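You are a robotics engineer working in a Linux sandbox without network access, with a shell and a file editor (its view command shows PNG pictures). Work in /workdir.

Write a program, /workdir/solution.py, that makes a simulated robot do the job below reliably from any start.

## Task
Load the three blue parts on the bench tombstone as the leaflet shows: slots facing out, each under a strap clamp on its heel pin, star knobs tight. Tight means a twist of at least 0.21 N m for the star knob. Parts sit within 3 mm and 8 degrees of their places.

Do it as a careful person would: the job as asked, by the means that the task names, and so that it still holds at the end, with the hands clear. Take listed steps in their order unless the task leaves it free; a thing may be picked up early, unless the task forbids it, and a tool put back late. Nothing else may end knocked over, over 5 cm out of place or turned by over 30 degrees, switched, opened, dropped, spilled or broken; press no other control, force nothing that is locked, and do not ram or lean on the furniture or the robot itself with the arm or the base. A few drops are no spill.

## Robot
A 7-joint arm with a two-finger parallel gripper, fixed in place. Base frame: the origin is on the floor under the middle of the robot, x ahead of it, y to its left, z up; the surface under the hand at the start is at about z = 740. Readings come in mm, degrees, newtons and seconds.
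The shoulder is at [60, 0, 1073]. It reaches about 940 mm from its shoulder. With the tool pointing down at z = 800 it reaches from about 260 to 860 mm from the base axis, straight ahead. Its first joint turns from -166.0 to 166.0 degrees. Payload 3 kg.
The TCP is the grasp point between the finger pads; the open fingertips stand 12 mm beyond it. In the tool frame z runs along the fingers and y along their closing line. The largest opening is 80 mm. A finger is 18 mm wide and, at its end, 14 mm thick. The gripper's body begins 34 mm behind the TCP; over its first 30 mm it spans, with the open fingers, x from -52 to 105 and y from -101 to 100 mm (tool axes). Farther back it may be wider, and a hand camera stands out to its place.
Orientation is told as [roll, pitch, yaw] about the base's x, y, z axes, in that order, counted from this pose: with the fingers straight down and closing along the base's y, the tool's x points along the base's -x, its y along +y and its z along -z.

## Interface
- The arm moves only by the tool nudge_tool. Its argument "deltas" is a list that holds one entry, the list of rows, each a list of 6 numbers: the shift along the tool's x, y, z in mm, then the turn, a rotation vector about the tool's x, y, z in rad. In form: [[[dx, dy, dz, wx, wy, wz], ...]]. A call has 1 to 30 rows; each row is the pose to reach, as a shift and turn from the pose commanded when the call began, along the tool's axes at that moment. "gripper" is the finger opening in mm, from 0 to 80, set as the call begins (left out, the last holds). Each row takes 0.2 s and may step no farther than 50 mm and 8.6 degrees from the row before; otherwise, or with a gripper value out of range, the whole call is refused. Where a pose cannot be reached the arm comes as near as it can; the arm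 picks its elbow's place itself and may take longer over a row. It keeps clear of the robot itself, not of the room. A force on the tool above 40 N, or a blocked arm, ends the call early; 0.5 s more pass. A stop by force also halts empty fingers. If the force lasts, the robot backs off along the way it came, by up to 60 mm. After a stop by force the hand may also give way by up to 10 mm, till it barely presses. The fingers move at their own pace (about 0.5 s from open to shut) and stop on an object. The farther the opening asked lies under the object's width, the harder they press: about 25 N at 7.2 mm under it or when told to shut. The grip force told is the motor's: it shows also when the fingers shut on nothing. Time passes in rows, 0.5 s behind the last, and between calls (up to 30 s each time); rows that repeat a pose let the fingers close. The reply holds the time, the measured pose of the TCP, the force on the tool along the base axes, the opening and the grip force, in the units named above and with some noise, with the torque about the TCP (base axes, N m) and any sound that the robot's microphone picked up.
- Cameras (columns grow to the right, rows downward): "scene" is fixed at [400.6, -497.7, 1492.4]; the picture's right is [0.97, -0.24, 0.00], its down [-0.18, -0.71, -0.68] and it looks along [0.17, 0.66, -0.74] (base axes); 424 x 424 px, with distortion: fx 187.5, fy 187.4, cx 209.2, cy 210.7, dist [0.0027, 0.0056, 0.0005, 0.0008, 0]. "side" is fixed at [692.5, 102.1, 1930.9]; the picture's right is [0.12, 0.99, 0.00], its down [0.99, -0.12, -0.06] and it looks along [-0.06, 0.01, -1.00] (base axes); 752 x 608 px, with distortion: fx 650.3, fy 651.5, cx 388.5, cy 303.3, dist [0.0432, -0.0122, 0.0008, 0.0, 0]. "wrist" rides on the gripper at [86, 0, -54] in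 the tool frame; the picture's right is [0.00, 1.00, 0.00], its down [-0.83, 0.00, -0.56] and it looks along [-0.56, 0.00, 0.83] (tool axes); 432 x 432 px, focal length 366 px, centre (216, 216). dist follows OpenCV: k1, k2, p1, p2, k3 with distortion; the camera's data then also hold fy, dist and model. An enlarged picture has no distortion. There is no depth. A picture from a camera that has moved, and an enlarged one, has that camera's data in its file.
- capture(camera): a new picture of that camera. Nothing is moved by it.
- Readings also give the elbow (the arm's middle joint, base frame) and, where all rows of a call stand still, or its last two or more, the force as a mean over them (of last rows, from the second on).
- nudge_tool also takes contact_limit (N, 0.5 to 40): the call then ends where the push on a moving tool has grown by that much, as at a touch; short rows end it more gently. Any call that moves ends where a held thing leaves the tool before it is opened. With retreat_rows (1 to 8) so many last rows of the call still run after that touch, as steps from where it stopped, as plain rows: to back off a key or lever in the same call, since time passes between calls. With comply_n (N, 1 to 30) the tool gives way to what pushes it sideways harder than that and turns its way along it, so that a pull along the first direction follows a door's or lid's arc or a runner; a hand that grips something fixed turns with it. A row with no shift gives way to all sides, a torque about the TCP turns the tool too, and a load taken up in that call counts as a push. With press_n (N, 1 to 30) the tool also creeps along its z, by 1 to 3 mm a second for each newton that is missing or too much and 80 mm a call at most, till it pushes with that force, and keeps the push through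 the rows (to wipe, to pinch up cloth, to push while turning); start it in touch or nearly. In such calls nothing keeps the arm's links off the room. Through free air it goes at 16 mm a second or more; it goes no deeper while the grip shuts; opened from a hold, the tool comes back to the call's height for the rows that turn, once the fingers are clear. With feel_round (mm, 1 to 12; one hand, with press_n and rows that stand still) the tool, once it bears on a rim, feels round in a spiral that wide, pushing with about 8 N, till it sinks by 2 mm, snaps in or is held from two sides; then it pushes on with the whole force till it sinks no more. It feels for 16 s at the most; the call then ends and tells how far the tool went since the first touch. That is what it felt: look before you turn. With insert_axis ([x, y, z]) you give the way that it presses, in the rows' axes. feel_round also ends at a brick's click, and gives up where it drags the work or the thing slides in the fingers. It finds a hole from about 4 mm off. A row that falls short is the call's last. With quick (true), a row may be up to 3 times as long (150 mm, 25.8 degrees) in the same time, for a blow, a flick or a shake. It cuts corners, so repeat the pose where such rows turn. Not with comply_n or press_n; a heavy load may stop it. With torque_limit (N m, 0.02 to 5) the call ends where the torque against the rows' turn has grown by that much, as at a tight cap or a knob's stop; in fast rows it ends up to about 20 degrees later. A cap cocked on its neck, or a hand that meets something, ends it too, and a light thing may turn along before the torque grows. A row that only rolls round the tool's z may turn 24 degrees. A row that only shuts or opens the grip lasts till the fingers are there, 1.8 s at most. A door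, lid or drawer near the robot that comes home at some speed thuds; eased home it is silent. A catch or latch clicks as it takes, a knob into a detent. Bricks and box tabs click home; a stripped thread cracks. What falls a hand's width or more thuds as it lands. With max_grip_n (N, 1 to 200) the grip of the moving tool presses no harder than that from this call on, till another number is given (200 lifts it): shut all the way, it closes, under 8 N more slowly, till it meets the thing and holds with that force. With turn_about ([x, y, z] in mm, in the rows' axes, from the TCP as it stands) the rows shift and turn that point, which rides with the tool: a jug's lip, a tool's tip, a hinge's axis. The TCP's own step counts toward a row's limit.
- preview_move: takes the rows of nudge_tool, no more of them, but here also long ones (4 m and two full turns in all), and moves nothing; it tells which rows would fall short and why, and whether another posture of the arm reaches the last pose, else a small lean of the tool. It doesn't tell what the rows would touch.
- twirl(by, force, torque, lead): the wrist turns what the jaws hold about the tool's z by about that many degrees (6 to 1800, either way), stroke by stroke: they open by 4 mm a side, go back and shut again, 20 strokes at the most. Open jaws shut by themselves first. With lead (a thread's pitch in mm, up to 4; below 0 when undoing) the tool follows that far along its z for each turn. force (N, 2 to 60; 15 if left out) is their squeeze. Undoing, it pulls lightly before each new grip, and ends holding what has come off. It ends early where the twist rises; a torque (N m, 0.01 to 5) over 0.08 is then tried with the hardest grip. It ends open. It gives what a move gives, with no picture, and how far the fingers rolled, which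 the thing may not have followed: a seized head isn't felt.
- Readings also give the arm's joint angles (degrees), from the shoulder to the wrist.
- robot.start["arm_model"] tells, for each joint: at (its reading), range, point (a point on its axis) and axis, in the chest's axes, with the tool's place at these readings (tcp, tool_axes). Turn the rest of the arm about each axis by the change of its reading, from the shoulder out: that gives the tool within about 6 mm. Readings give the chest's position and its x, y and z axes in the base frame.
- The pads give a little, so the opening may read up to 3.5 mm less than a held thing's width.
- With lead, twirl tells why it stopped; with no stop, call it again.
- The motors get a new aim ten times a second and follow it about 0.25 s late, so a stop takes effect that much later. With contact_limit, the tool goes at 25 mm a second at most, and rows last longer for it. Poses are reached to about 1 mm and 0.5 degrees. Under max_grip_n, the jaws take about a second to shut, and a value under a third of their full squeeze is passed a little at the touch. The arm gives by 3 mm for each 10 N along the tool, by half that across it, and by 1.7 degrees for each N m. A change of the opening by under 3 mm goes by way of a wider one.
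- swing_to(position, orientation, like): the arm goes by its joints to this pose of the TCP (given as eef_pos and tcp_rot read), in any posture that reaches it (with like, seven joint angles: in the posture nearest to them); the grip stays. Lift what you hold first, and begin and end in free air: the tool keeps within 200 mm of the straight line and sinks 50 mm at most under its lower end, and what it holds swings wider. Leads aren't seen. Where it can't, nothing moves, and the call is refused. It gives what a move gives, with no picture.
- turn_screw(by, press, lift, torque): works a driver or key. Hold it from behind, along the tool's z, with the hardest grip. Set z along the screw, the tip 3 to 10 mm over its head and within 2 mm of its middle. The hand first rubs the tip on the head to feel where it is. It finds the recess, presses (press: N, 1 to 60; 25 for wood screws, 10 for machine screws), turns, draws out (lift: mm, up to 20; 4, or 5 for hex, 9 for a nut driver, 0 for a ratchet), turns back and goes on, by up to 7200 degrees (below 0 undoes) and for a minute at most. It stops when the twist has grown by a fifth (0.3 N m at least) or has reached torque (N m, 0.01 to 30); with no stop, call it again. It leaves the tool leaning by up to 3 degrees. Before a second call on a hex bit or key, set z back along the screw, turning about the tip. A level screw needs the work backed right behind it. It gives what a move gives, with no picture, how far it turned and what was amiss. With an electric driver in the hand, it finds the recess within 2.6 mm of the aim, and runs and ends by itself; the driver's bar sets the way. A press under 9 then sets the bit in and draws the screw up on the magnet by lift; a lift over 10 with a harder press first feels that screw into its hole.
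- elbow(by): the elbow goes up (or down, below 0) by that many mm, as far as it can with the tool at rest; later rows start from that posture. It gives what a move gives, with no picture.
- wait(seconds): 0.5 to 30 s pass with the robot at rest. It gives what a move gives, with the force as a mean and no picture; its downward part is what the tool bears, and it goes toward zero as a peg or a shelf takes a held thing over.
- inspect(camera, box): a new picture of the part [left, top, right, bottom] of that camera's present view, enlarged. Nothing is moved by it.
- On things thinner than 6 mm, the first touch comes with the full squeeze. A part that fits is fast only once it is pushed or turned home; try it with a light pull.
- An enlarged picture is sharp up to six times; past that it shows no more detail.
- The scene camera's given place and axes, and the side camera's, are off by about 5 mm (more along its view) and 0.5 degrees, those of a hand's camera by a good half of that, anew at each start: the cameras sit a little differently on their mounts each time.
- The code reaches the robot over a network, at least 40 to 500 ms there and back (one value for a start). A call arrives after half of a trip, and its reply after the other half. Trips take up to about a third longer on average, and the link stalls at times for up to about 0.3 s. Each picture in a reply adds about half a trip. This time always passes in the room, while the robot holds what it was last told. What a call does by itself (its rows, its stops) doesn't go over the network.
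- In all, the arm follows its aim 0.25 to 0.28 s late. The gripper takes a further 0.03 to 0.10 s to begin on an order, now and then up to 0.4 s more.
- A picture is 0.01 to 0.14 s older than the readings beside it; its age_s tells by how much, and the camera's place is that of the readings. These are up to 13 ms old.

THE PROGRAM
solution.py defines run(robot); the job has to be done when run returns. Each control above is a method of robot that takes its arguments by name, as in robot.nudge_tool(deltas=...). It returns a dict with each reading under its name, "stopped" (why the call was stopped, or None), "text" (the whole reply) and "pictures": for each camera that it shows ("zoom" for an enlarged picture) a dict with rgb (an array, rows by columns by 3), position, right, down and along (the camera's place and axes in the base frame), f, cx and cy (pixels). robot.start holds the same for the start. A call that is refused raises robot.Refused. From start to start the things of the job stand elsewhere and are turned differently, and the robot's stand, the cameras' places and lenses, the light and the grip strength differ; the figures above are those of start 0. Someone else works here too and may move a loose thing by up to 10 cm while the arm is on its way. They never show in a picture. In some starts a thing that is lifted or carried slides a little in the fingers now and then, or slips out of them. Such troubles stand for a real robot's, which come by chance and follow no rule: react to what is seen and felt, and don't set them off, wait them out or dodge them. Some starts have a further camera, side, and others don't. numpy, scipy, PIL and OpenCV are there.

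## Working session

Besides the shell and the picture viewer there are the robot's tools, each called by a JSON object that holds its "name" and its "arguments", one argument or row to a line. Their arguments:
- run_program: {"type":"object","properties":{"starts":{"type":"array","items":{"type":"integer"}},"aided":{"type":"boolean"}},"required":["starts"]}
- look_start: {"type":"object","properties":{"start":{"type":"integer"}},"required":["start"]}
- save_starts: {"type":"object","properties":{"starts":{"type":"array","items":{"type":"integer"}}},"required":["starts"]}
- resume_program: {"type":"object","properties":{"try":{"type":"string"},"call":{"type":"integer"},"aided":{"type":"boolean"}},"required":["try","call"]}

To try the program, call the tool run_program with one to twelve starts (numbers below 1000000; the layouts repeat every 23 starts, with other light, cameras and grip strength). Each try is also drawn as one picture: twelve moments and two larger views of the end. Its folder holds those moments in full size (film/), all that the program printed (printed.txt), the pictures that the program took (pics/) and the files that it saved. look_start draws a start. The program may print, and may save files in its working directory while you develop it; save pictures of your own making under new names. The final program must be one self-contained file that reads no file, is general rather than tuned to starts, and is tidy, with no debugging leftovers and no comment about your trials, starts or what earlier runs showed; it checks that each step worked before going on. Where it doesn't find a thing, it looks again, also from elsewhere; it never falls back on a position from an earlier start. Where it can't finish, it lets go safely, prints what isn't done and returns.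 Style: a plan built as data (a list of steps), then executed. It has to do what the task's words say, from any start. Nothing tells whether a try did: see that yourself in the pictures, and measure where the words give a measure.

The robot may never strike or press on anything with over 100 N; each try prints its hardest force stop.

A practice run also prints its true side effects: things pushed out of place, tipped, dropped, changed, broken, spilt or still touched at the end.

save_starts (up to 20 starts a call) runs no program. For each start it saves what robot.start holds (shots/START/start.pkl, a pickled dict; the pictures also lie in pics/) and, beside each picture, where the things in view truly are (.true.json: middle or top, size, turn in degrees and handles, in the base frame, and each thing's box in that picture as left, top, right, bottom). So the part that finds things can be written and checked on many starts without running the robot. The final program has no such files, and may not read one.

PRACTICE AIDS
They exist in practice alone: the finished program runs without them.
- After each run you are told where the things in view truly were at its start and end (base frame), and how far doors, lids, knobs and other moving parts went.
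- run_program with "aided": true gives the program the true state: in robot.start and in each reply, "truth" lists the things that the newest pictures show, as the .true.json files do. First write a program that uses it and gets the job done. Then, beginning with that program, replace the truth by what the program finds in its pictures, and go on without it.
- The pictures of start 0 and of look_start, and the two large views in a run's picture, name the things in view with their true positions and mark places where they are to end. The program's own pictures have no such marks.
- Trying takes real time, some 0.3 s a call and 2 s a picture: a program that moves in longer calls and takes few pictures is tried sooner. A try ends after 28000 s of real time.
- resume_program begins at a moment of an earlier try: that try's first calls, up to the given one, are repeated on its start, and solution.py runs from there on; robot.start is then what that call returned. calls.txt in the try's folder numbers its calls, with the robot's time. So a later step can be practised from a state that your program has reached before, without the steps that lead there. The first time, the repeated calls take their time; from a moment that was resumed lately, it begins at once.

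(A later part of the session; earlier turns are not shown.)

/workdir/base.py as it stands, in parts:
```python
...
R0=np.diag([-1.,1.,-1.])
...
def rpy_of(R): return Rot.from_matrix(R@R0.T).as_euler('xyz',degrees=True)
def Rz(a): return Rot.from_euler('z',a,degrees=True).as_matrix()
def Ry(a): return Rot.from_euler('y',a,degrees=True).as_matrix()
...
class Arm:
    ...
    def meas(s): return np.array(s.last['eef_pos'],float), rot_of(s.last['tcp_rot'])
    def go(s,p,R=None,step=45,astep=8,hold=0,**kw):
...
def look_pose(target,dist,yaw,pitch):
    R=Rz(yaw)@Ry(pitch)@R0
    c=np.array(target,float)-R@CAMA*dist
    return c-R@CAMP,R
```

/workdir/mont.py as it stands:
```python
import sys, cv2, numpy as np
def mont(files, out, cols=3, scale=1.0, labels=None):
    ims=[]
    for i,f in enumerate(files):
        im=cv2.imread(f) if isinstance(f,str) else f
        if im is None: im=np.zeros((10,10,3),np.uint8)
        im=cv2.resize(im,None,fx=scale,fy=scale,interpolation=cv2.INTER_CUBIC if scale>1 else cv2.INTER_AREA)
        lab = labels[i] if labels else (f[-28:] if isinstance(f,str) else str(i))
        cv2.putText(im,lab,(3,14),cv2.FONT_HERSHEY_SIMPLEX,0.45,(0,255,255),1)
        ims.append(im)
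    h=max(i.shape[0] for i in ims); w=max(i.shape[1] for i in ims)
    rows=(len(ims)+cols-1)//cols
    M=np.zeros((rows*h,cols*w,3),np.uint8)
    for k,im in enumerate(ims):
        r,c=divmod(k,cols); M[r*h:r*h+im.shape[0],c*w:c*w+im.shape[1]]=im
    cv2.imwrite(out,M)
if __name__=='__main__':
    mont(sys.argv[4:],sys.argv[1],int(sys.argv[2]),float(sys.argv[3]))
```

View /workdir/v/a.png

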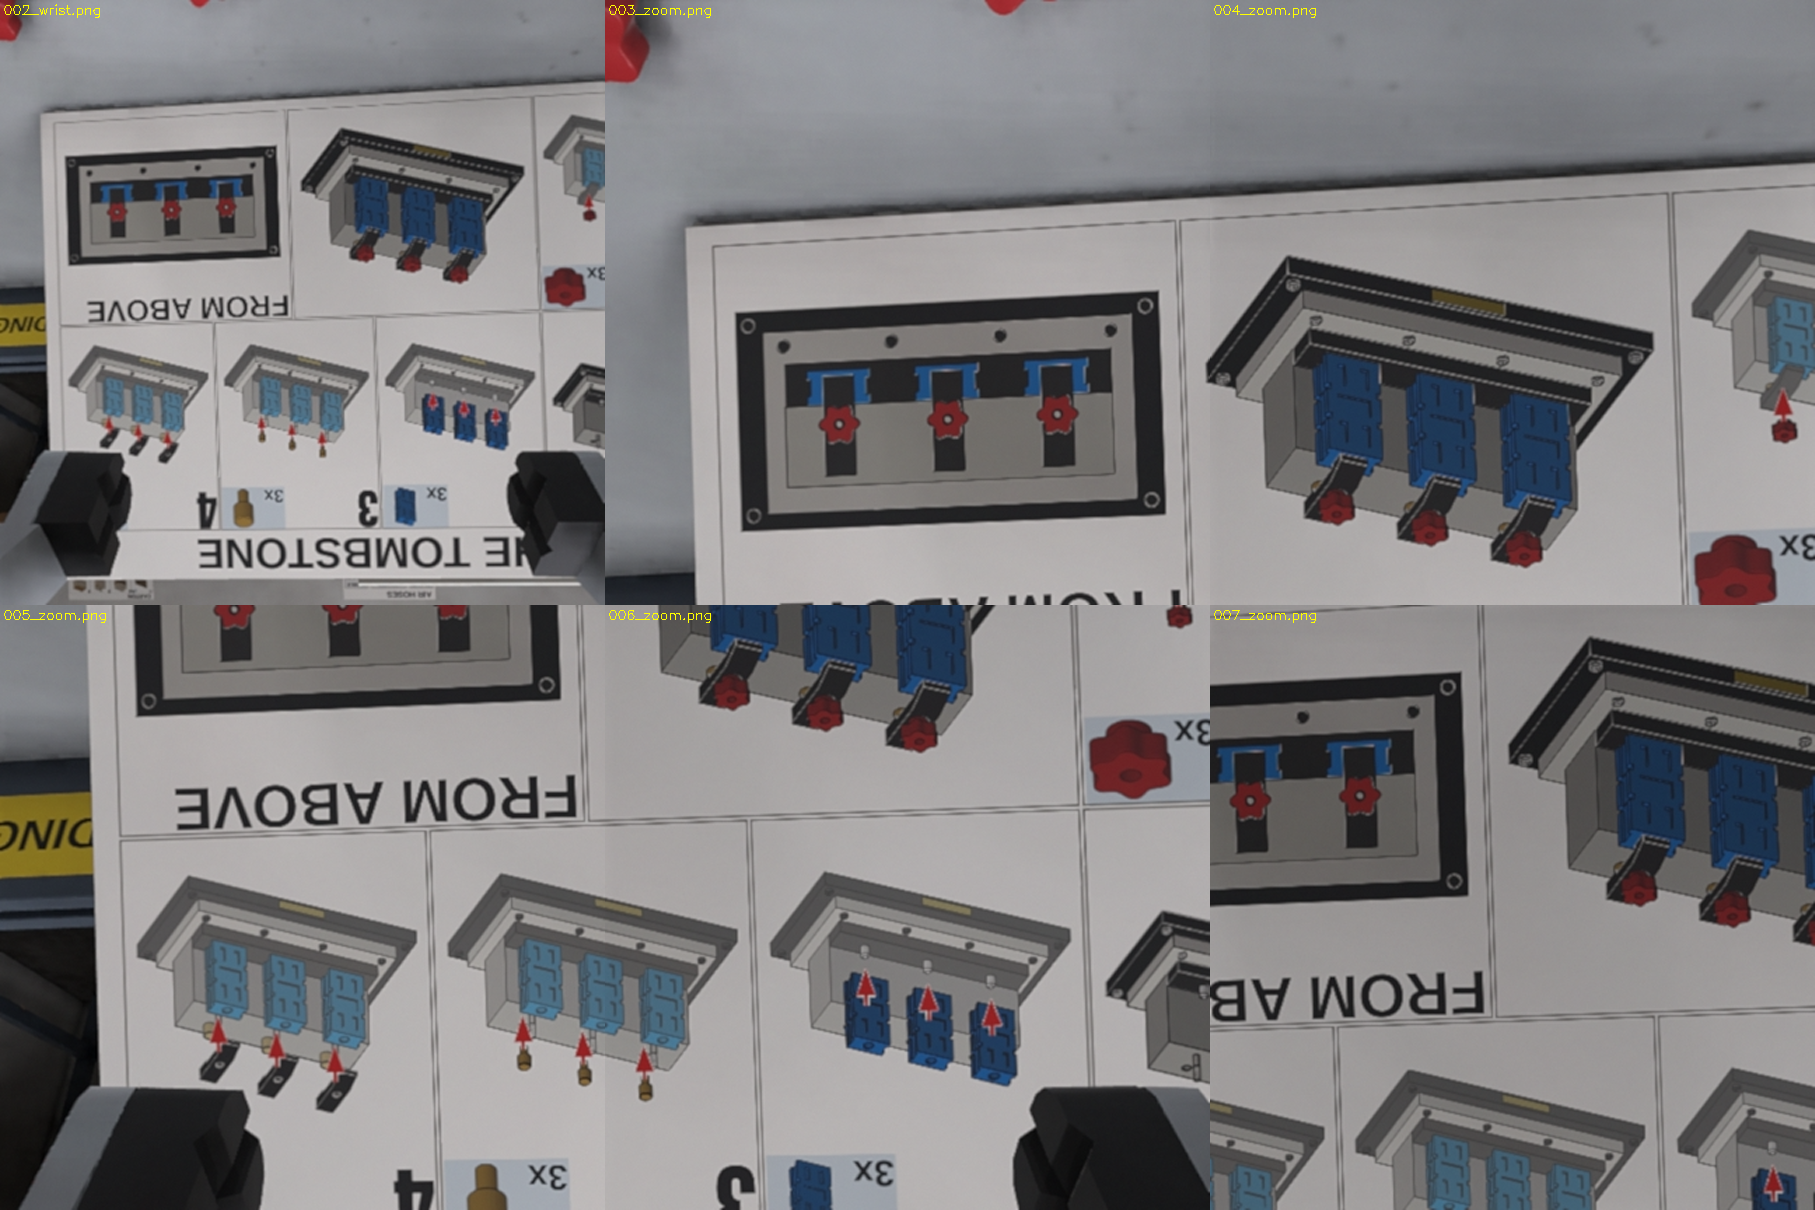

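View /workdir/v/b.png

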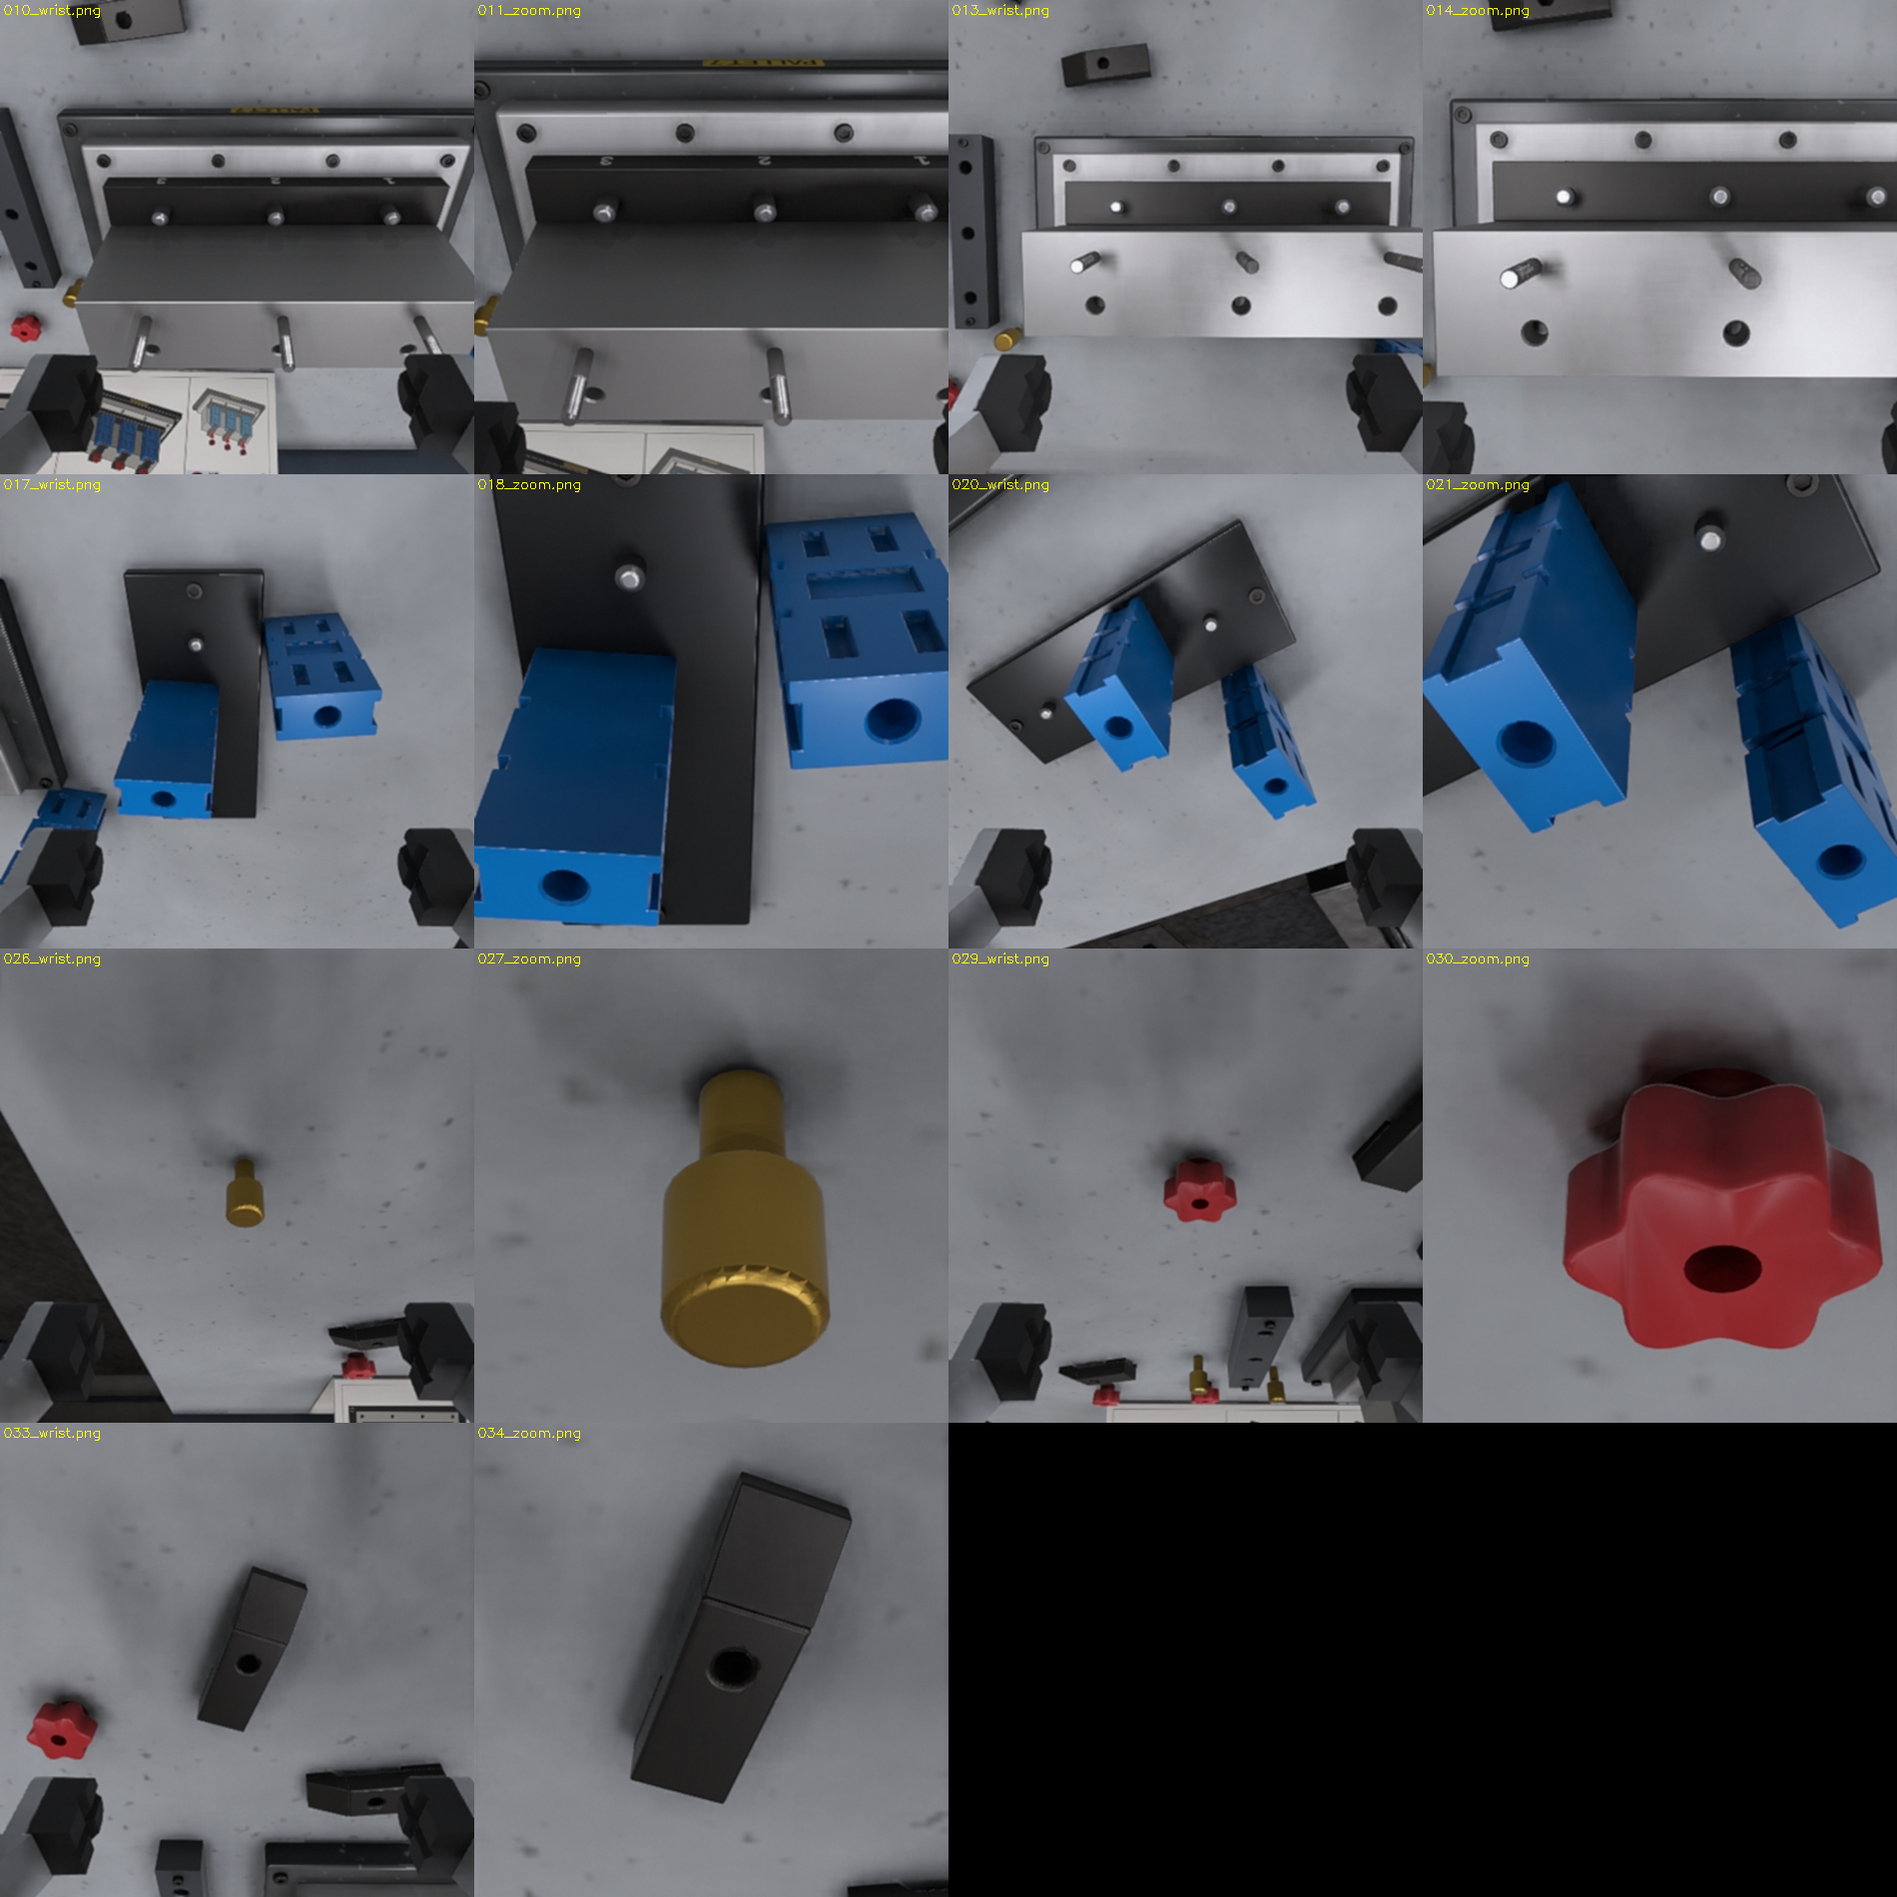

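{"name": "look_start", "arguments": {
  "start": 21
}}

```text
clock: 0.0
eef_pos: [271.4, 402.1, 1146.8]
tcp_rot: [0.0, 0.0, 0.0]
ft_force: [0.5, 0.4, 0.3]
wrist_torque: [0.01, -0.01, 0.02]
gripper_width: 80.0
finger_force: 0.0
joint angles: [67.0, -18.9, -4.2, 127.5, -1.4, 71.3, 63.5]
elbow: [55.5, -24.7, 1399.8]
chest position: [0.1, 0.1, 1073.1]
chest axes: [[1.0, 0.0, 0.0], [0.0, 1.0, 0.0], [0.0, 0.0, 1.0]]
pictures: runs/004_start21/pics/000_scene.png, runs/004_start21/pics/000_wrist.png, runs/004_start21/pics/000_side.png
```

```bash
cd /workdir; ls runs/003_start0/film; cat runs/003_start0/calls.txt | cut -c1-200 | head; ls pics; python3 -c "
import cv2
print(cv2.imread('runs/003_start0/film.png').shape)"
```

```text
00_0s.png
01_0s.png
02_5s.png
03_5s.png
04_12s.png
05_12s.png
06_21s.png
07_21s.png
08_27s.png
09_27s.png
10_27s.png
11_27s.png
1 4.6 s nudge_tool
2 4.6 s capture
3 4.7 s inspect
4 4.8 s inspect
5 4.9 s inspect
6 4.9 s inspect
7 5.0 s inspect
8 7.8 s nudge_tool
9 7.8 s capture
10 7.9 s inspect
(1000, 1280, 3)
```

View /workdir/runs/003_start0/film.png

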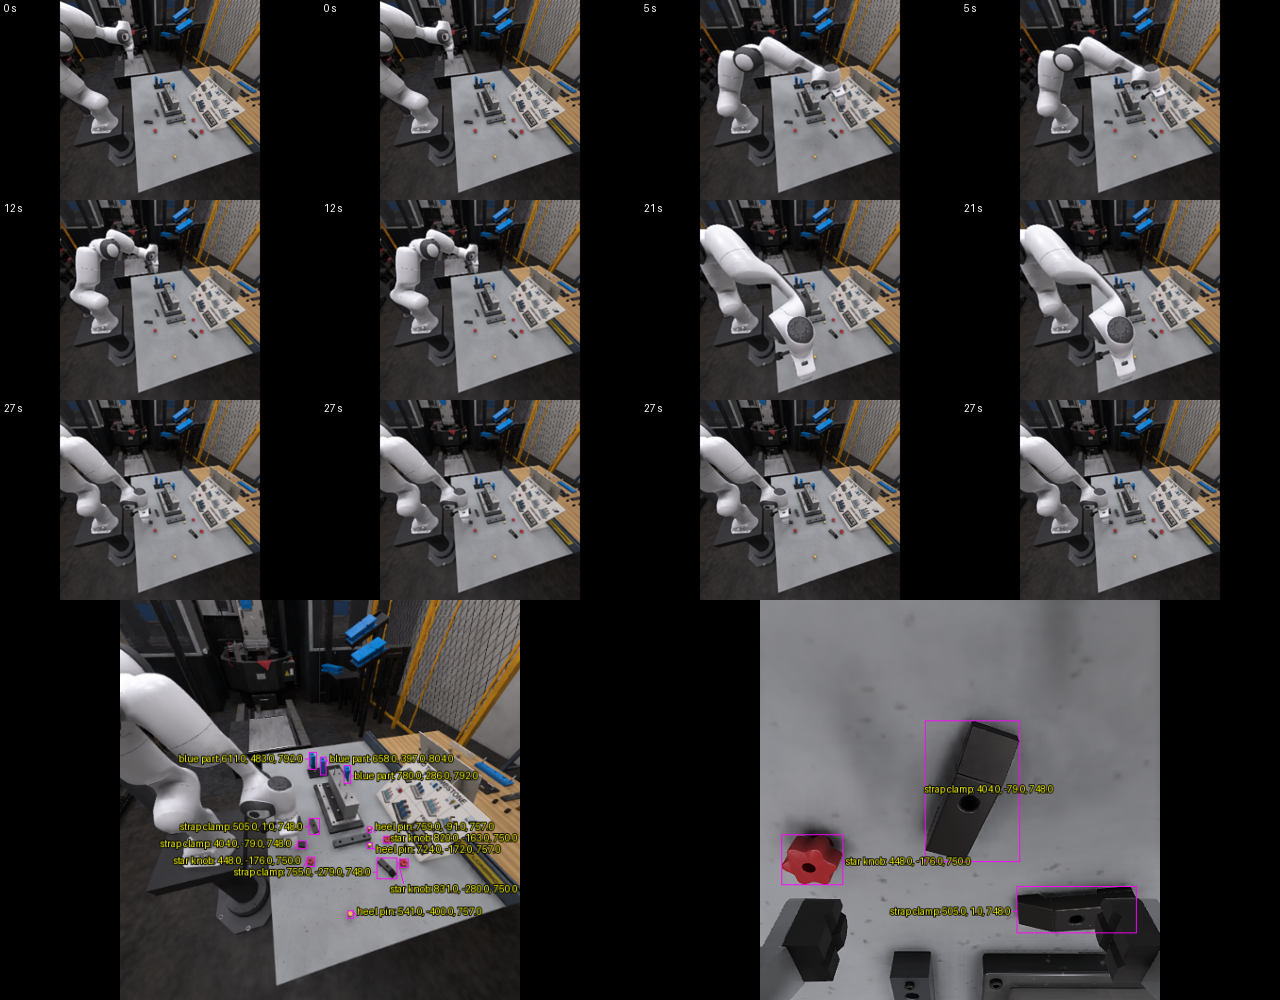

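View /workdir/runs/004_start21/pics/000_side.png

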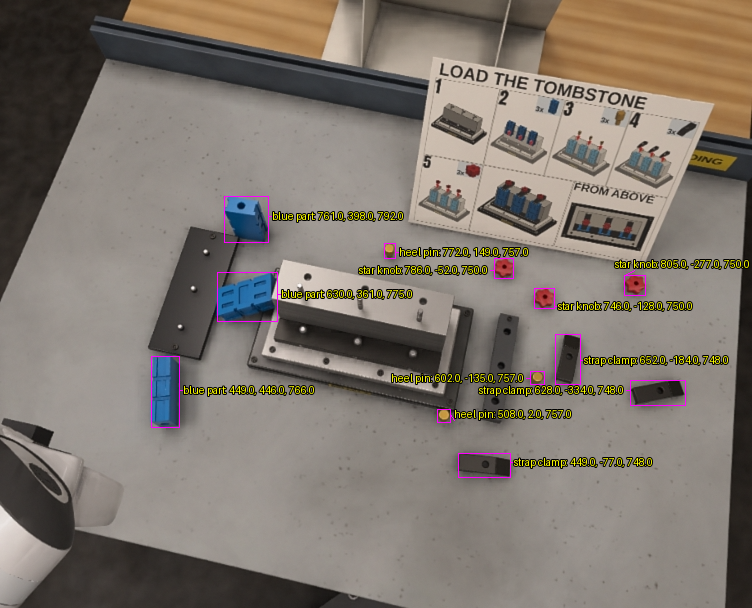

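```bash
cd /workdir
cat > solution.py <<'E'
exec(open('/workdir/base.py').read())
def run(robot):
    a=Arm(robot); out=[]
    def snap(name,box=None,cam='wrist'):
        r=robot.inspect(camera=cam,box=box) if box else robot.capture(camera=cam)
        p=r['pictures']['zoom' if box else cam]
        out.append(dict(name=name,pic=p,eef=a.last['eef_pos'],rot=a.last['tcp_rot'],q=a.last['joint angles'],cmd=(a.p,a.R)))
        print(name,a.last['eef_pos'],a.last['tcp_rot'],a.p.round(1),rpy_of(a.R).round(1),a.last['joint angles'],a.last['stopped'])
        if len(out)==1: print(r.keys(), r['text'])
    for yaw,pitch,d,t in [(0,0,400,80),(0,30,400,80),(-45,10,380,80),(-90,0,400,80),(-90,30,380,80),(-140,20,380,80),(-60,20,400,80),(0,15,330,0),(0,15,330,160),(45,10,380,80),(90,0,400,80),(90,30,380,80),(130,20,380,80),(45,10,420,80),(0,-25,380,80)]:
        a.go(*look_pose([660,t,820],d,yaw,pitch),hold=2); snap('tomb')
    a.go(*look_pose([660,80,820],400,0,0))
    a.go(*look_pose([660,390,760],330,0,25),hold=2); snap('rack')
    a.go(*look_pose([660,-120,760],330,0,25),hold=2); snap('bar')
    for yaw,pitch in [(0,34),(0,0),(0,-38),(40,-30)]:
        a.go(*look_pose([505,1,748],200 if pitch>-10 else 230,yaw,pitch),hold=2); snap('strap',[108,108,324,324])
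    a.go(*look_pose([448,-176,750],300,0,0))
    for yaw,pitch in [(0,34),(0,0),(0,-38)]:
        a.go(*look_pose([448,-176,750],200 if pitch>-10 else 230,yaw,pitch),hold=2); snap('knob',[166,166,266,266])
    a.go(*look_pose([541,-400,757],300,0,0))
    for yaw,pitch in [(0,34),(0,0),(0,-38)]:
        a.go(*look_pose([541,-400,757],200 if pitch>-10 else 230,yaw,pitch),hold=2); snap('pin',[166,166,266,266])
    a.go([450,-300,1050],R0)
    sc=robot.start['pictures']['scene']
    def sbox(p,h):
        d=np.array(p)-sc['position']; z=d@sc['along']; u=sc['cx']+sc['f']*(d@sc['right'])/z; v=sc['cy']+sc['f']*(d@sc['down'])/z; w=sc['f']*h/z
        return [int(u-w),int(v-w),int(u+w),int(v+w)]
    P=np.array([450,-30,1280.])
    for yaw in (0,-90,90):
        a.go(P,Rz(yaw)@R0,hold=2); snap('hand',sbox(P+[0,0,80],160),'scene'); snap('hand',sbox(P+[0,0,20],70),'scene')
    pickle.dump(out,open('data.pkl','wb'))
E
```

```text
(no output)
```

{"name": "run_program", "arguments": {
  "starts": [0]
}}

```text
start 0: the program ran to its end; ended at 85 s after 67 calls; force stops 0; side effects: none; picture: runs/005_start0/film.png
truly, at the start (base frame, mm): blue part middle [780.0, 286.0, 792.0], turned -103.0 degrees; heel pin middle [759.0, -91.0, 757.0], turned -56.0 degrees; strap clamp middle [505.0, 1.0, 748.0], turned 7.0 degrees; blue part middle [611.0, 483.0, 792.0], turned -86.0 degrees; heel pin middle [541.0, -400.0, 757.0], turned 15.0 degrees; strap clamp middle [404.0, -79.0, 748.0], turned -110.0 degrees; blue part middle [658.0, 397.0, 804.0], turned 86.0 degrees; heel pin middle [724.0, -172.0, 757.0], turned 29.0 degrees; strap clamp middle [755.0, -279.0, 748.0], turned 22.0 degrees; star knob middle [820.0, -163.0, 750.0], turned -80.0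 degrees; star knob middle [831.0, -280.0, 750.0], turned -17.0 degrees; star knob middle [448.0, -176.0, 750.0], turned -90.0 degrees
truly, at the end (base frame, mm): blue part middle [780.0, 286.0, 792.0], turned -103.0 degrees; heel pin middle [759.0, -91.0, 757.0], turned -56.0 degrees; strap clamp middle [505.0, 1.0, 748.0], turned 7.0 degrees; blue part middle [611.0, 483.0, 792.0], turned -86.0 degrees; heel pin middle [541.0, -400.0, 757.0], turned 15.0 degrees; strap clamp middle [404.0, -79.0, 748.0], turned -110.0 degrees; blue part middle [658.0, 397.0, 804.0], turned 86.0 degrees; heel pin middle [724.0, -172.0, 757.0], turned 29.0 degrees; strap clamp middle [755.0, -279.0, 748.0], turned 22.0 degrees; star knob middle [820.0, -163.0, 750.0], turned -80.0 degrees; star knob middle [831.0, -280.0, 750.0], turned -17.0 degrees; star knob middle [448.0, -176.0, 750.0], turned -90.0 degrees
] [ 434.4   80.  1002.1] [  0. -25.   0.] [32.1, -34.0, -26.1, 167.7, -45.2, 24.4, 45.4] None
rack [661.9, 382.5, 1000.0] [-0.1, 24.1, -0.1] [ 662.4  390.  1000.5] [ 0. 25. -0.] [34.1, 65.5, -21.4, 24.6, 30.3, 113.0, 27.8] None
bar [659.8, -128.5, 1003.9] [-0.1, 24.2, -0.1] [ 662.4 -120.  1000.5] [ 0. 25. -0.] [16.4, 35.2, -35.9, 82.7, 12.3, 91.6, -20.5] None
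strap [543.3, -7.0, 853.8] [-0.1, 33.3, -0.3] [545.4   1.  855.1] [ 0. 34. -0.] [30.7, 31.4, -33.5, 113.4, 15.2, 74.7, -12.2] None
strap [475.8, -6.5, 859.4] [-0.1, -0.6, -0.2] [478.6   1.  859.4] [-0.  0.  0.] [39.9, 3.4, -39.7, 153.9, 5.3, 22.9, -4.5] None
strap [391.0, -6.8, 830.2] [0.1, -34.9, -0.1] [387.    1.  828.8] [ -0. -38.   0.] [113.7, 58.3, -74.2, 170.3, 142.8, 43.2, -83.8] None
strap [431.9, -75.1, 845.3] [2.3, -27.6, 39.0] [424.1 -66.9 844.4] [  0. -30.  40.] [80.2, 69.0, -87.0, 159.6, 108.5, 85.2, -122.7] None
knob [496.3, -185.0, 854.2] [-0.1, 37.2, -0.2] [ 488.4 -176.   857.1] [ 0. 34. -0.] [48.5, 81.3, -81.8, 110.3, 52.4, 98.3, -59.8] None
knob [430.8, -184.8, 863.6] [0.0, 3.3, 0.1] [ 421.6 -176.   861.4] [-0.  0.  0.] [66.6, 74.7, -87.7, 144.7, 79.6, 77.0, -76.3] None
knob [336.0, -183.8, 835.7] [0.0, -34.8, 0.0] [ 330.  -176.   830.8] [ -0. -38.   0.] [71.5, 64.6, -83.0, 173.0, 129.2, 74.6, -113.7] None
pin [590.1, -409.3, 855.9] [-0.1, 37.1, 0.0] [ 581.4 -400.   864.1] [ 0. 34. -0.] [-0.6, 84.6, -76.6, 53.1, 47.9, 105.2, -54.4] None
pin [523.6, -407.1, 863.7] [0.1, 3.3, -0.2] [ 514.6 -400.   868.4] [-0.  0.  0.] [20.9, 71.0, -77.4, 105.0, 70.8, 74.2, -78.5] None
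pin [429.8, -408.3, 837.8] [-0.1, -34.8, 0.1] [ 423.  -400.   837.8] [ -0. -38.   0.] [16.9, 54.4, -71.2, 131.5, 108.2, 67.8, -121.1] None
hand [477.3, -42.9, 1279.3] [-0.1, 3.1, 0.2] [ 450.  -30. 1280.] [0. 0. 0.] [75.0, 63.2, -131.7, 104.9, 45.8, 119.1, -52.2] None
hand [477.3, -42.9, 1279.3] [-0.1, 3.1, 0.2] [ 450.  -30. 1280.] [0. 0. 0.] [75.0, 63.2, -131.7, 104.9, 45.8, 119.1, -52.2] None
hand [480.6, -38.7, 1277.6] [-3.3, 0.1, -90.0] [ 450.  -30. 1280.] [ -0.  -0. -90.] [58.9, 78.0, -138.4, 102.0, 57.4, 134.0, 27.4] None
hand [480.6, -38.7, 1277.6] [-3.3, 0.1, -90.0] [ 450.  -30. 1280.] [ -0.  -0. -90.] [58.9, 78.0, -138.4, 102.0, 57.4, 134.0, 27.4] None
hand [481.2, -37.6, 1278.2] [3.2, 0.2, 89.9] [ 450.  -30. 1280.] [-0.  0. 90.] [93.8, 46.1, -129.9, 107.0, 32.5, 106.3, -127.6] None
hand [481.2, -37.6, 1278.2] [3.2, 0.2, 89.9] [ 450.  -30. 1280.] [-0.  0. 90.] [93.8, 46.1, -129.9, 107.0, 32.5, 106.3, -127.6] None
```

```bash
cd /workdir; head -20 runs/005_start0/printed.txt | cut -c1-250; python3 - <<'E'
import pickle,cv2
from mont import mont
D=pickle.load(open('runs/005_start0/data.pkl','rb'))
ims=[d['pic']['rgb'][:,:,::-1].copy() for d in D]
mont(ims[27:],'v/a.png',3,1.3)
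mont(ims[17:27],'v/b.png',5,0.8)
E
```

```text
tomb [523.7, 82.2, 1094.3] [0.0, 0.0, 0.0] [ 521.2   80.  1096.9] [0. 0. 0.] [35.2, -15.5, -23.5, 130.7, -6.8, 63.8, 15.5] None
dict_keys(['stopped', 'text', 'taken', 'pictures']) taken
tomb [678.6, 83.8, 1128.2] [-0.1, 30.0, 0.1] [ 678.3   80.  1129.2] [ 0. 30.  0.] [18.7, 42.9, -24.9, 47.0, 17.0, 122.9, 0.9] None
tomb [603.8, 137.2, 1097.9] [0.1, 10.1, -44.8] [ 603.2  136.8 1098.5] [  0.  10. -45.] [40.6, 5.0, -30.1, 108.1, 11.3, 73.6, 51.5] None
tomb [660.6, 219.9, 1096.7] [0.1, 0.1, -90.0] [ 660.   218.8 1096.9] [  0.   0. -90.] [49.6, 17.7, -33.9, 94.6, 10.4, 70.8, 103.5] None
tomb [660.8, 58.8, 1111.1] [0.3, 30.1, -89.6] [ 660.    60.3 1109.2] [  0.  30. -90.] [30.4, 10.8, -36.2, 103.3, 37.9, 74.9, 71.8] None
tomb [683.2, 99.5, 1109.6] [-0.2, 20.0, -140.0] [ 683.6   99.8 1108.3] [   0.   20. -140.] [81.2, 27.3, -84.7, 109.4, 47.7, 59.7, 118.6] None
tomb [641.9, 111.7, 1127.8] [-0.1, 20.2, -60.0] [ 642.2  110.9 1127.6] [ -0.  20. -60.] [58.4, 21.5, -63.5, 94.0, 35.4, 89.7, 50.1] None
tomb [620.3, 0.3, 1058.0] [0.1, 14.8, -0.1] [ 620.6   -0.  1057.2] [ 0. 15. -0.] [51.2, 20.1, -57.8, 102.5, 15.3, 82.0, -11.3] None
tomb [620.3, 157.8, 1054.3] [0.1, 14.8, -0.1] [ 620.6  160.  1057.2] [-0. 15. -0.] [60.6, 23.8, -54.0, 97.8, 21.0, 83.8, 1.4] None
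tomb [603.8, 24.8, 1098.9] [0.1, 9.8, 45.1] [ 603.2   23.2 1098.5] [ 0. 10. 45.] [58.3, 4.7, -55.1, 109.6, -2.7, 75.1, -41.1] None
tomb [660.9, -58.6, 1096.4] [0.1, 0.1, 89.9] [ 660.   -58.8 1096.9] [-0.  0. 90.] [43.7, 14.1, -53.8, 103.2, 12.0, 68.9, -103.6] None
tomb [659.2, 99.8, 1108.6] [-0.3, 29.8, 89.9] [ 660.    99.7 1109.2] [ 0. 30. 90.] [63.5, 21.0, -52.9, 96.8, -12.9, 76.6, -74.7] None
tomb [680.6, 56.7, 1109.1] [0.2, 20.1, 130.0] [ 679.8   56.4 1108.3] [  0.  20. 130.] [55.0, 9.1, -48.1, 108.7, -12.5, 55.1, -115.8] None
tomb [591.9, 13.1, 1134.5] [0.0, 9.8, 45.0] [ 591.6   11.6 1135. ] [ 0. 10. 45.] [54.4, -0.7, -50.5, 108.3, -7.0, 79.6, -39.3] None
tomb [434.3, 80.9, 999.4] [0.0, -24.9, 0.1] [ 434.4   80.  1002.1] [  0. -25.   0.] [32.1, -34.0, -26.1, 167.7, -45.2, 24.4, 45.4] None
rack [661.9, 382.5, 1000.0] [-0.1, 24.1, -0.1] [ 662.4  390.  1000.5] [ 0. 25. -0.] [34.1, 65.5, -21.4, 24.6, 30.3, 113.0, 27.8] None
bar [659.8, -128.5, 1003.9] [-0.1, 24.2, -0.1] [ 662.4 -120.  1000.5] [ 0. 25. -0.] [16.4, 35.2, -35.9, 82.7, 12.3, 91.6, -20.5] None
strap [543.3, -7.0, 853.8] [-0.1, 33.3, -0.3] [545.4   1.  855.1] [ 0. 34. -0.] [30.7, 31.4, -33.5, 113.4, 15.2, 74.7, -12.2] None
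strap [475.8, -6.5, 859.4] [-0.1, -0.6, -0.2] [478.6   1.  859.4] [-0.  0.  0.] [39.9, 3.4, -39.7, 153.9, 5.3, 22.9, -4.5] None
```

View /workdir/v/a.png

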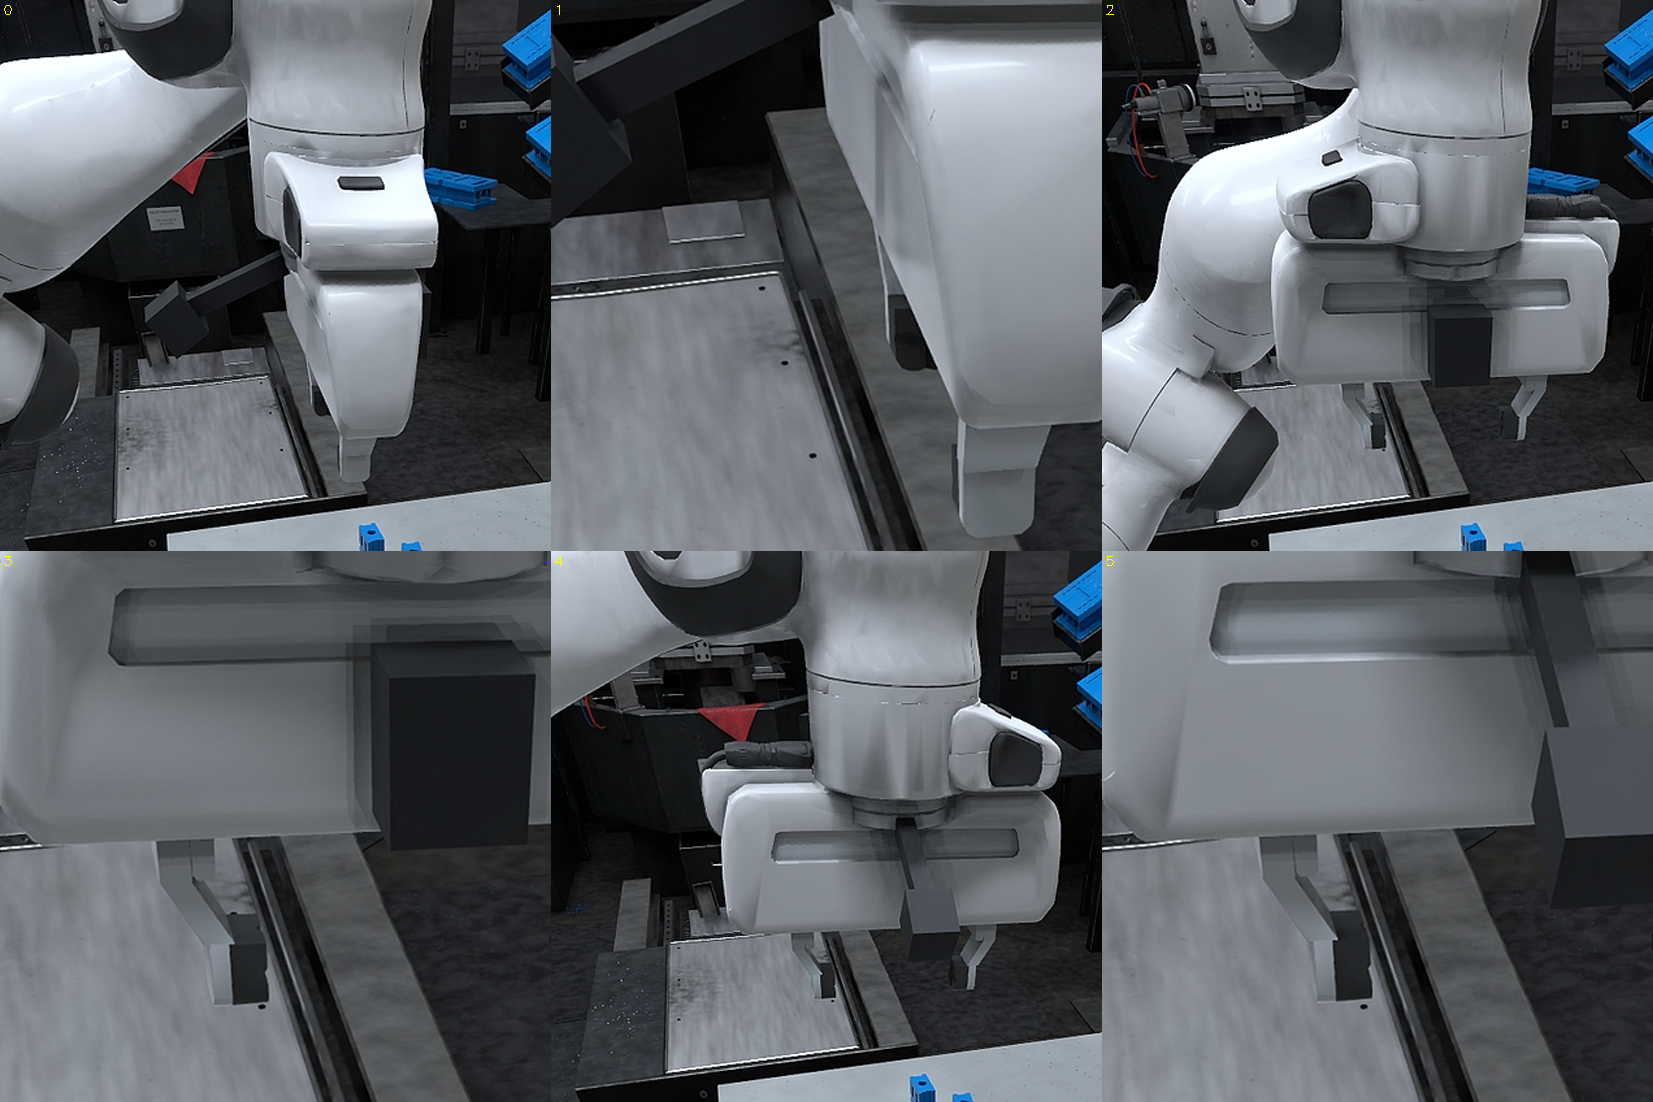

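View /workdir/v/b.png

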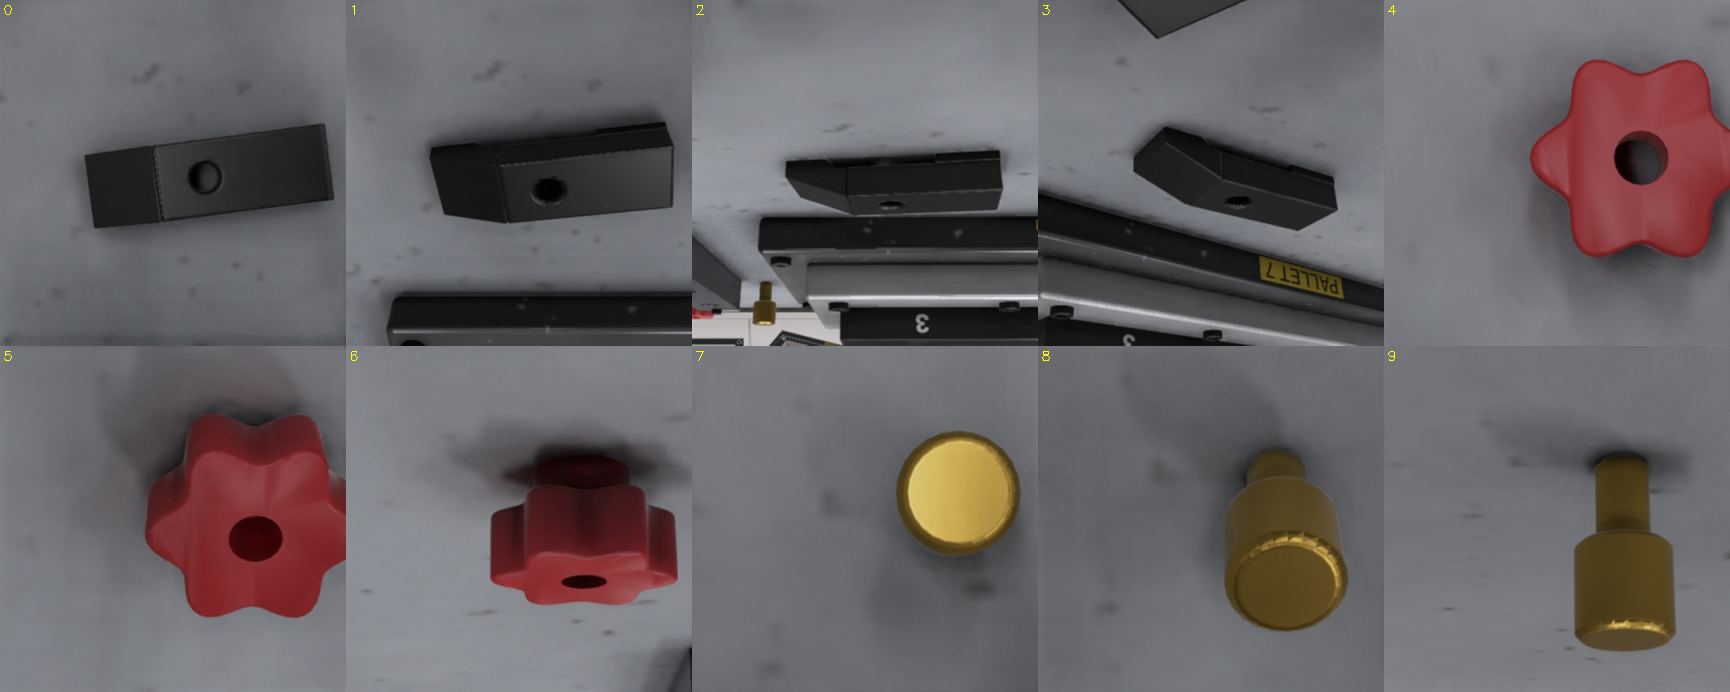

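```bash
cd /workdir; python3 - <<'E'
import pickle,numpy as np
for s in [0,1,2,5,8,12]:
    d=pickle.load(open(f'shots/{s}/start.pkl','rb')); m=d['arm_model']
    P=np.array(m['point']);A=np.array(m['axis'])
    w=d['pictures']['wrist']
    print(s,m['at'],P[0],P[1],np.round(np.array(m['tcp'])+d['chest position']-d['eef_pos'],1),np.linalg.norm(P[4]-P[1]).round(1),np.linalg.norm(P[3]-P[1]).round(1),np.linalg.norm(P[4]-P[3]).round(1),np.round(np.array(m['tcp'])-P[4],1), (w['position']-d['eef_pos']).round(1), w['along'],w['right'])
E
cat >> base.py <<'E'
class Kin:
    def __init__(s,start):
        m=start['arm_model']; s.q0=np.array(m['at']); s.lim=np.array(m['range']); C=np.array(start['chest position']); A=np.array(start['chest axes']).T
        s.P=np.array(m['point'])@A.T+C; s.A=np.array(m['axis'])@A.T; s.A/=np.linalg.norm(s.A,axis=1)[:,None]
        s.tcp=A@np.array(m['tcp'])+C; s.Rt=A@np.array(m['tool_axes']).T
    def fk(s,q):
        R=np.eye(3); t=np.zeros(3); J=np.zeros((6,7)); pts=[]
        for i in range(7):
            a=R@s.A[i]; p=R@s.P[i]+t; pts.append(p); J[3:,i]=a
            Ri=Rot.from_rotvec(a*np.radians(q[i]-s.q0[i])).as_matrix()
            R=Ri@R; t=Ri@(t-p)+p
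        x=R@s.tcp+t
        J[:3]=np.cross(J[3:].T,x-np.array(pts)).T
        return x,R@s.Rt,J
    def ik(s,p,R):
        az=np.degrees(np.arctan2(p[1],p[0]-60)); y=np.degrees(np.arctan2(R[0,1]*-1,R[1,1]))
        q=np.array([az,20,0,100,0,80,(az-y+45+180)%360-180-45.])
        for it in range(100):
            x,Rc,J=s.fk(q); e=np.r_[(p-x)/300,Rot.from_matrix(R@Rc.T).as_rotvec()]; J[:3]/=300
            Jp=J.T@np.linalg.inv(J@J.T+1e-4*np.eye(6)); z=np.zeros(7); z[2]=-np.radians(q[2])*0.3*(it<70)
            dq=Jp@e+z-Jp@J@z; dq*=min(1,0.3/np.abs(dq).max())
            q=np.clip(q+np.degrees(dq),s.lim[:,0]+3,s.lim[:,1]-3)
        return q,np.abs(e).max()
E
cat > solution.py <<'E'
exec(open('/workdir/base.py').read())
import time
def run(robot):
    a=Arm(robot); K=Kin(robot.start)
    def show(n,r,p,R):
        a.last=r; a.p,a.R=a.meas()
        x,Rk,_=K.fk(r['joint angles'])
        print(n,r['clock'],(a.p-p).round(1),np.degrees(Rot.from_matrix(a.R@R.T).as_rotvec()).round(1),np.round(r['joint angles']).astype(int).tolist(),(x-a.p).round(1),r['ft_force'],r['stopped'])
    for p,R in [([600,80,1000],R0),([450,-400,950],Rz(-100)@R0),([800,350,900],Rz(25)@Ry(-30)@R0),([660,80,1000],Rz(90)@R0)]:
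        p=np.array(p,float); q,e=K.ik(p,R); print(q.round(),e)
        r=robot.swing_to(position=p.tolist(),orientation=rpy_of(R).tolist(),like=q.tolist()); show('swing',r,p,R)
        show('wait',robot.wait(seconds=0.5),p,R)
        show('wait',robot.wait(seconds=2),p,R)
        show('corr',a.go(p,R),p,R)
        show('corr',a.go(p,R),p,R)
        p=p-[0,0,60]
        show('down',a.go(p,R),p,R)
        show('wait',robot.wait(seconds=1),p,R)
        show('corr',a.go(p,R),p,R)
        p=p+[0.5,0,0]
        show('small',a.go(p,R),p,R)
        p=p+[0,0,60]
        show('up',a.go(p,R,step=15),p,R)
    print(r['text'])
    r=robot.preview_move(deltas=[[[0,0,50,0,0,0],[0,900,50,0,0,0]]]); print(r)
E
```

```text
0 [51.51, -11.43, 0.9, 123.09, 0.19, 68.34, 52.33] [60.  0.  0.] [60.  0.  0.] [0.1 0.  0.2] 482.3 326.6 392.7 [  53.8   69.7 -207. ] [-85.   -1.1  53.9] [ 5.619e-01  5.000e-04 -8.272e-01] [7.e-04 1.e+00 1.e-03]
1 [-13.86, -35.78, -0.76, 152.41, -0.5, 63.39, -14.25] [60.  0.  0.] [60.  0.  0.] [-0.1 -0.2  0. ] 333.8 326.6 392.8 [  85.2  -21.6 -207. ] [-85.   -0.5  53.8] [ 0.5617 -0.0015 -0.8272] [ 2.4e-03  1.0e+00 -1.0e-04]
2 [-0.32, -17.33, -0.44, 135.78, -0.15, 61.54, -0.67] [60.  0.  0.] [60.  0.  0.] [-0.1  0.1  0. ] 421.0 326.6 392.8 [  88.    -1.1 -207. ] [-85.2  -0.5  53.7] [ 0.5622 -0.0017 -0.827 ] [ 2.3e-03  1.0e+00 -6.0e-04]
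5 [-13.13, -44.32, -14.47, 151.7, -10.58, 71.98, -20.29] [60.  0.  0.] [60.  0.  0.] [ 0.2  0.  -0.2] 337.6 326.6 392.8 [  82.5  -30.6 -207. ] [-85.7  -0.9  53.8] [ 5.621e-01  1.000e-04 -8.270e-01] [-1.e-04  1.e+00  1.e-04]
8 [-0.04, -14.18, -0.46, 132.18, -0.13, 62.01, -0.46] [60.  0.  0.] [60.  0.  0.] [ 0.2 -0.4 -0.2] 439.0 326.6 392.8 [  88.    -0.7 -207. ] [-87.2  -0.2  53.9] [ 5.617e-01  1.000e-04 -8.273e-01] [-1.3e-03  1.0e+00 -7.0e-04]
12 [11.5, -13.69, -29.62, 131.21, -7.67, 60.98, -13.67] [60.  0.  0.] [60.  0.  0.] [-0.1 -0.1  0.1] 443.7 326.6 392.8 [  85.5  -20.7 -207. ] [-85.    0.1  53.8] [ 5.615e-01 -7.000e-04 -8.275e-01] [ 1.2e-03  1.0e+00 -1.0e-04]
```

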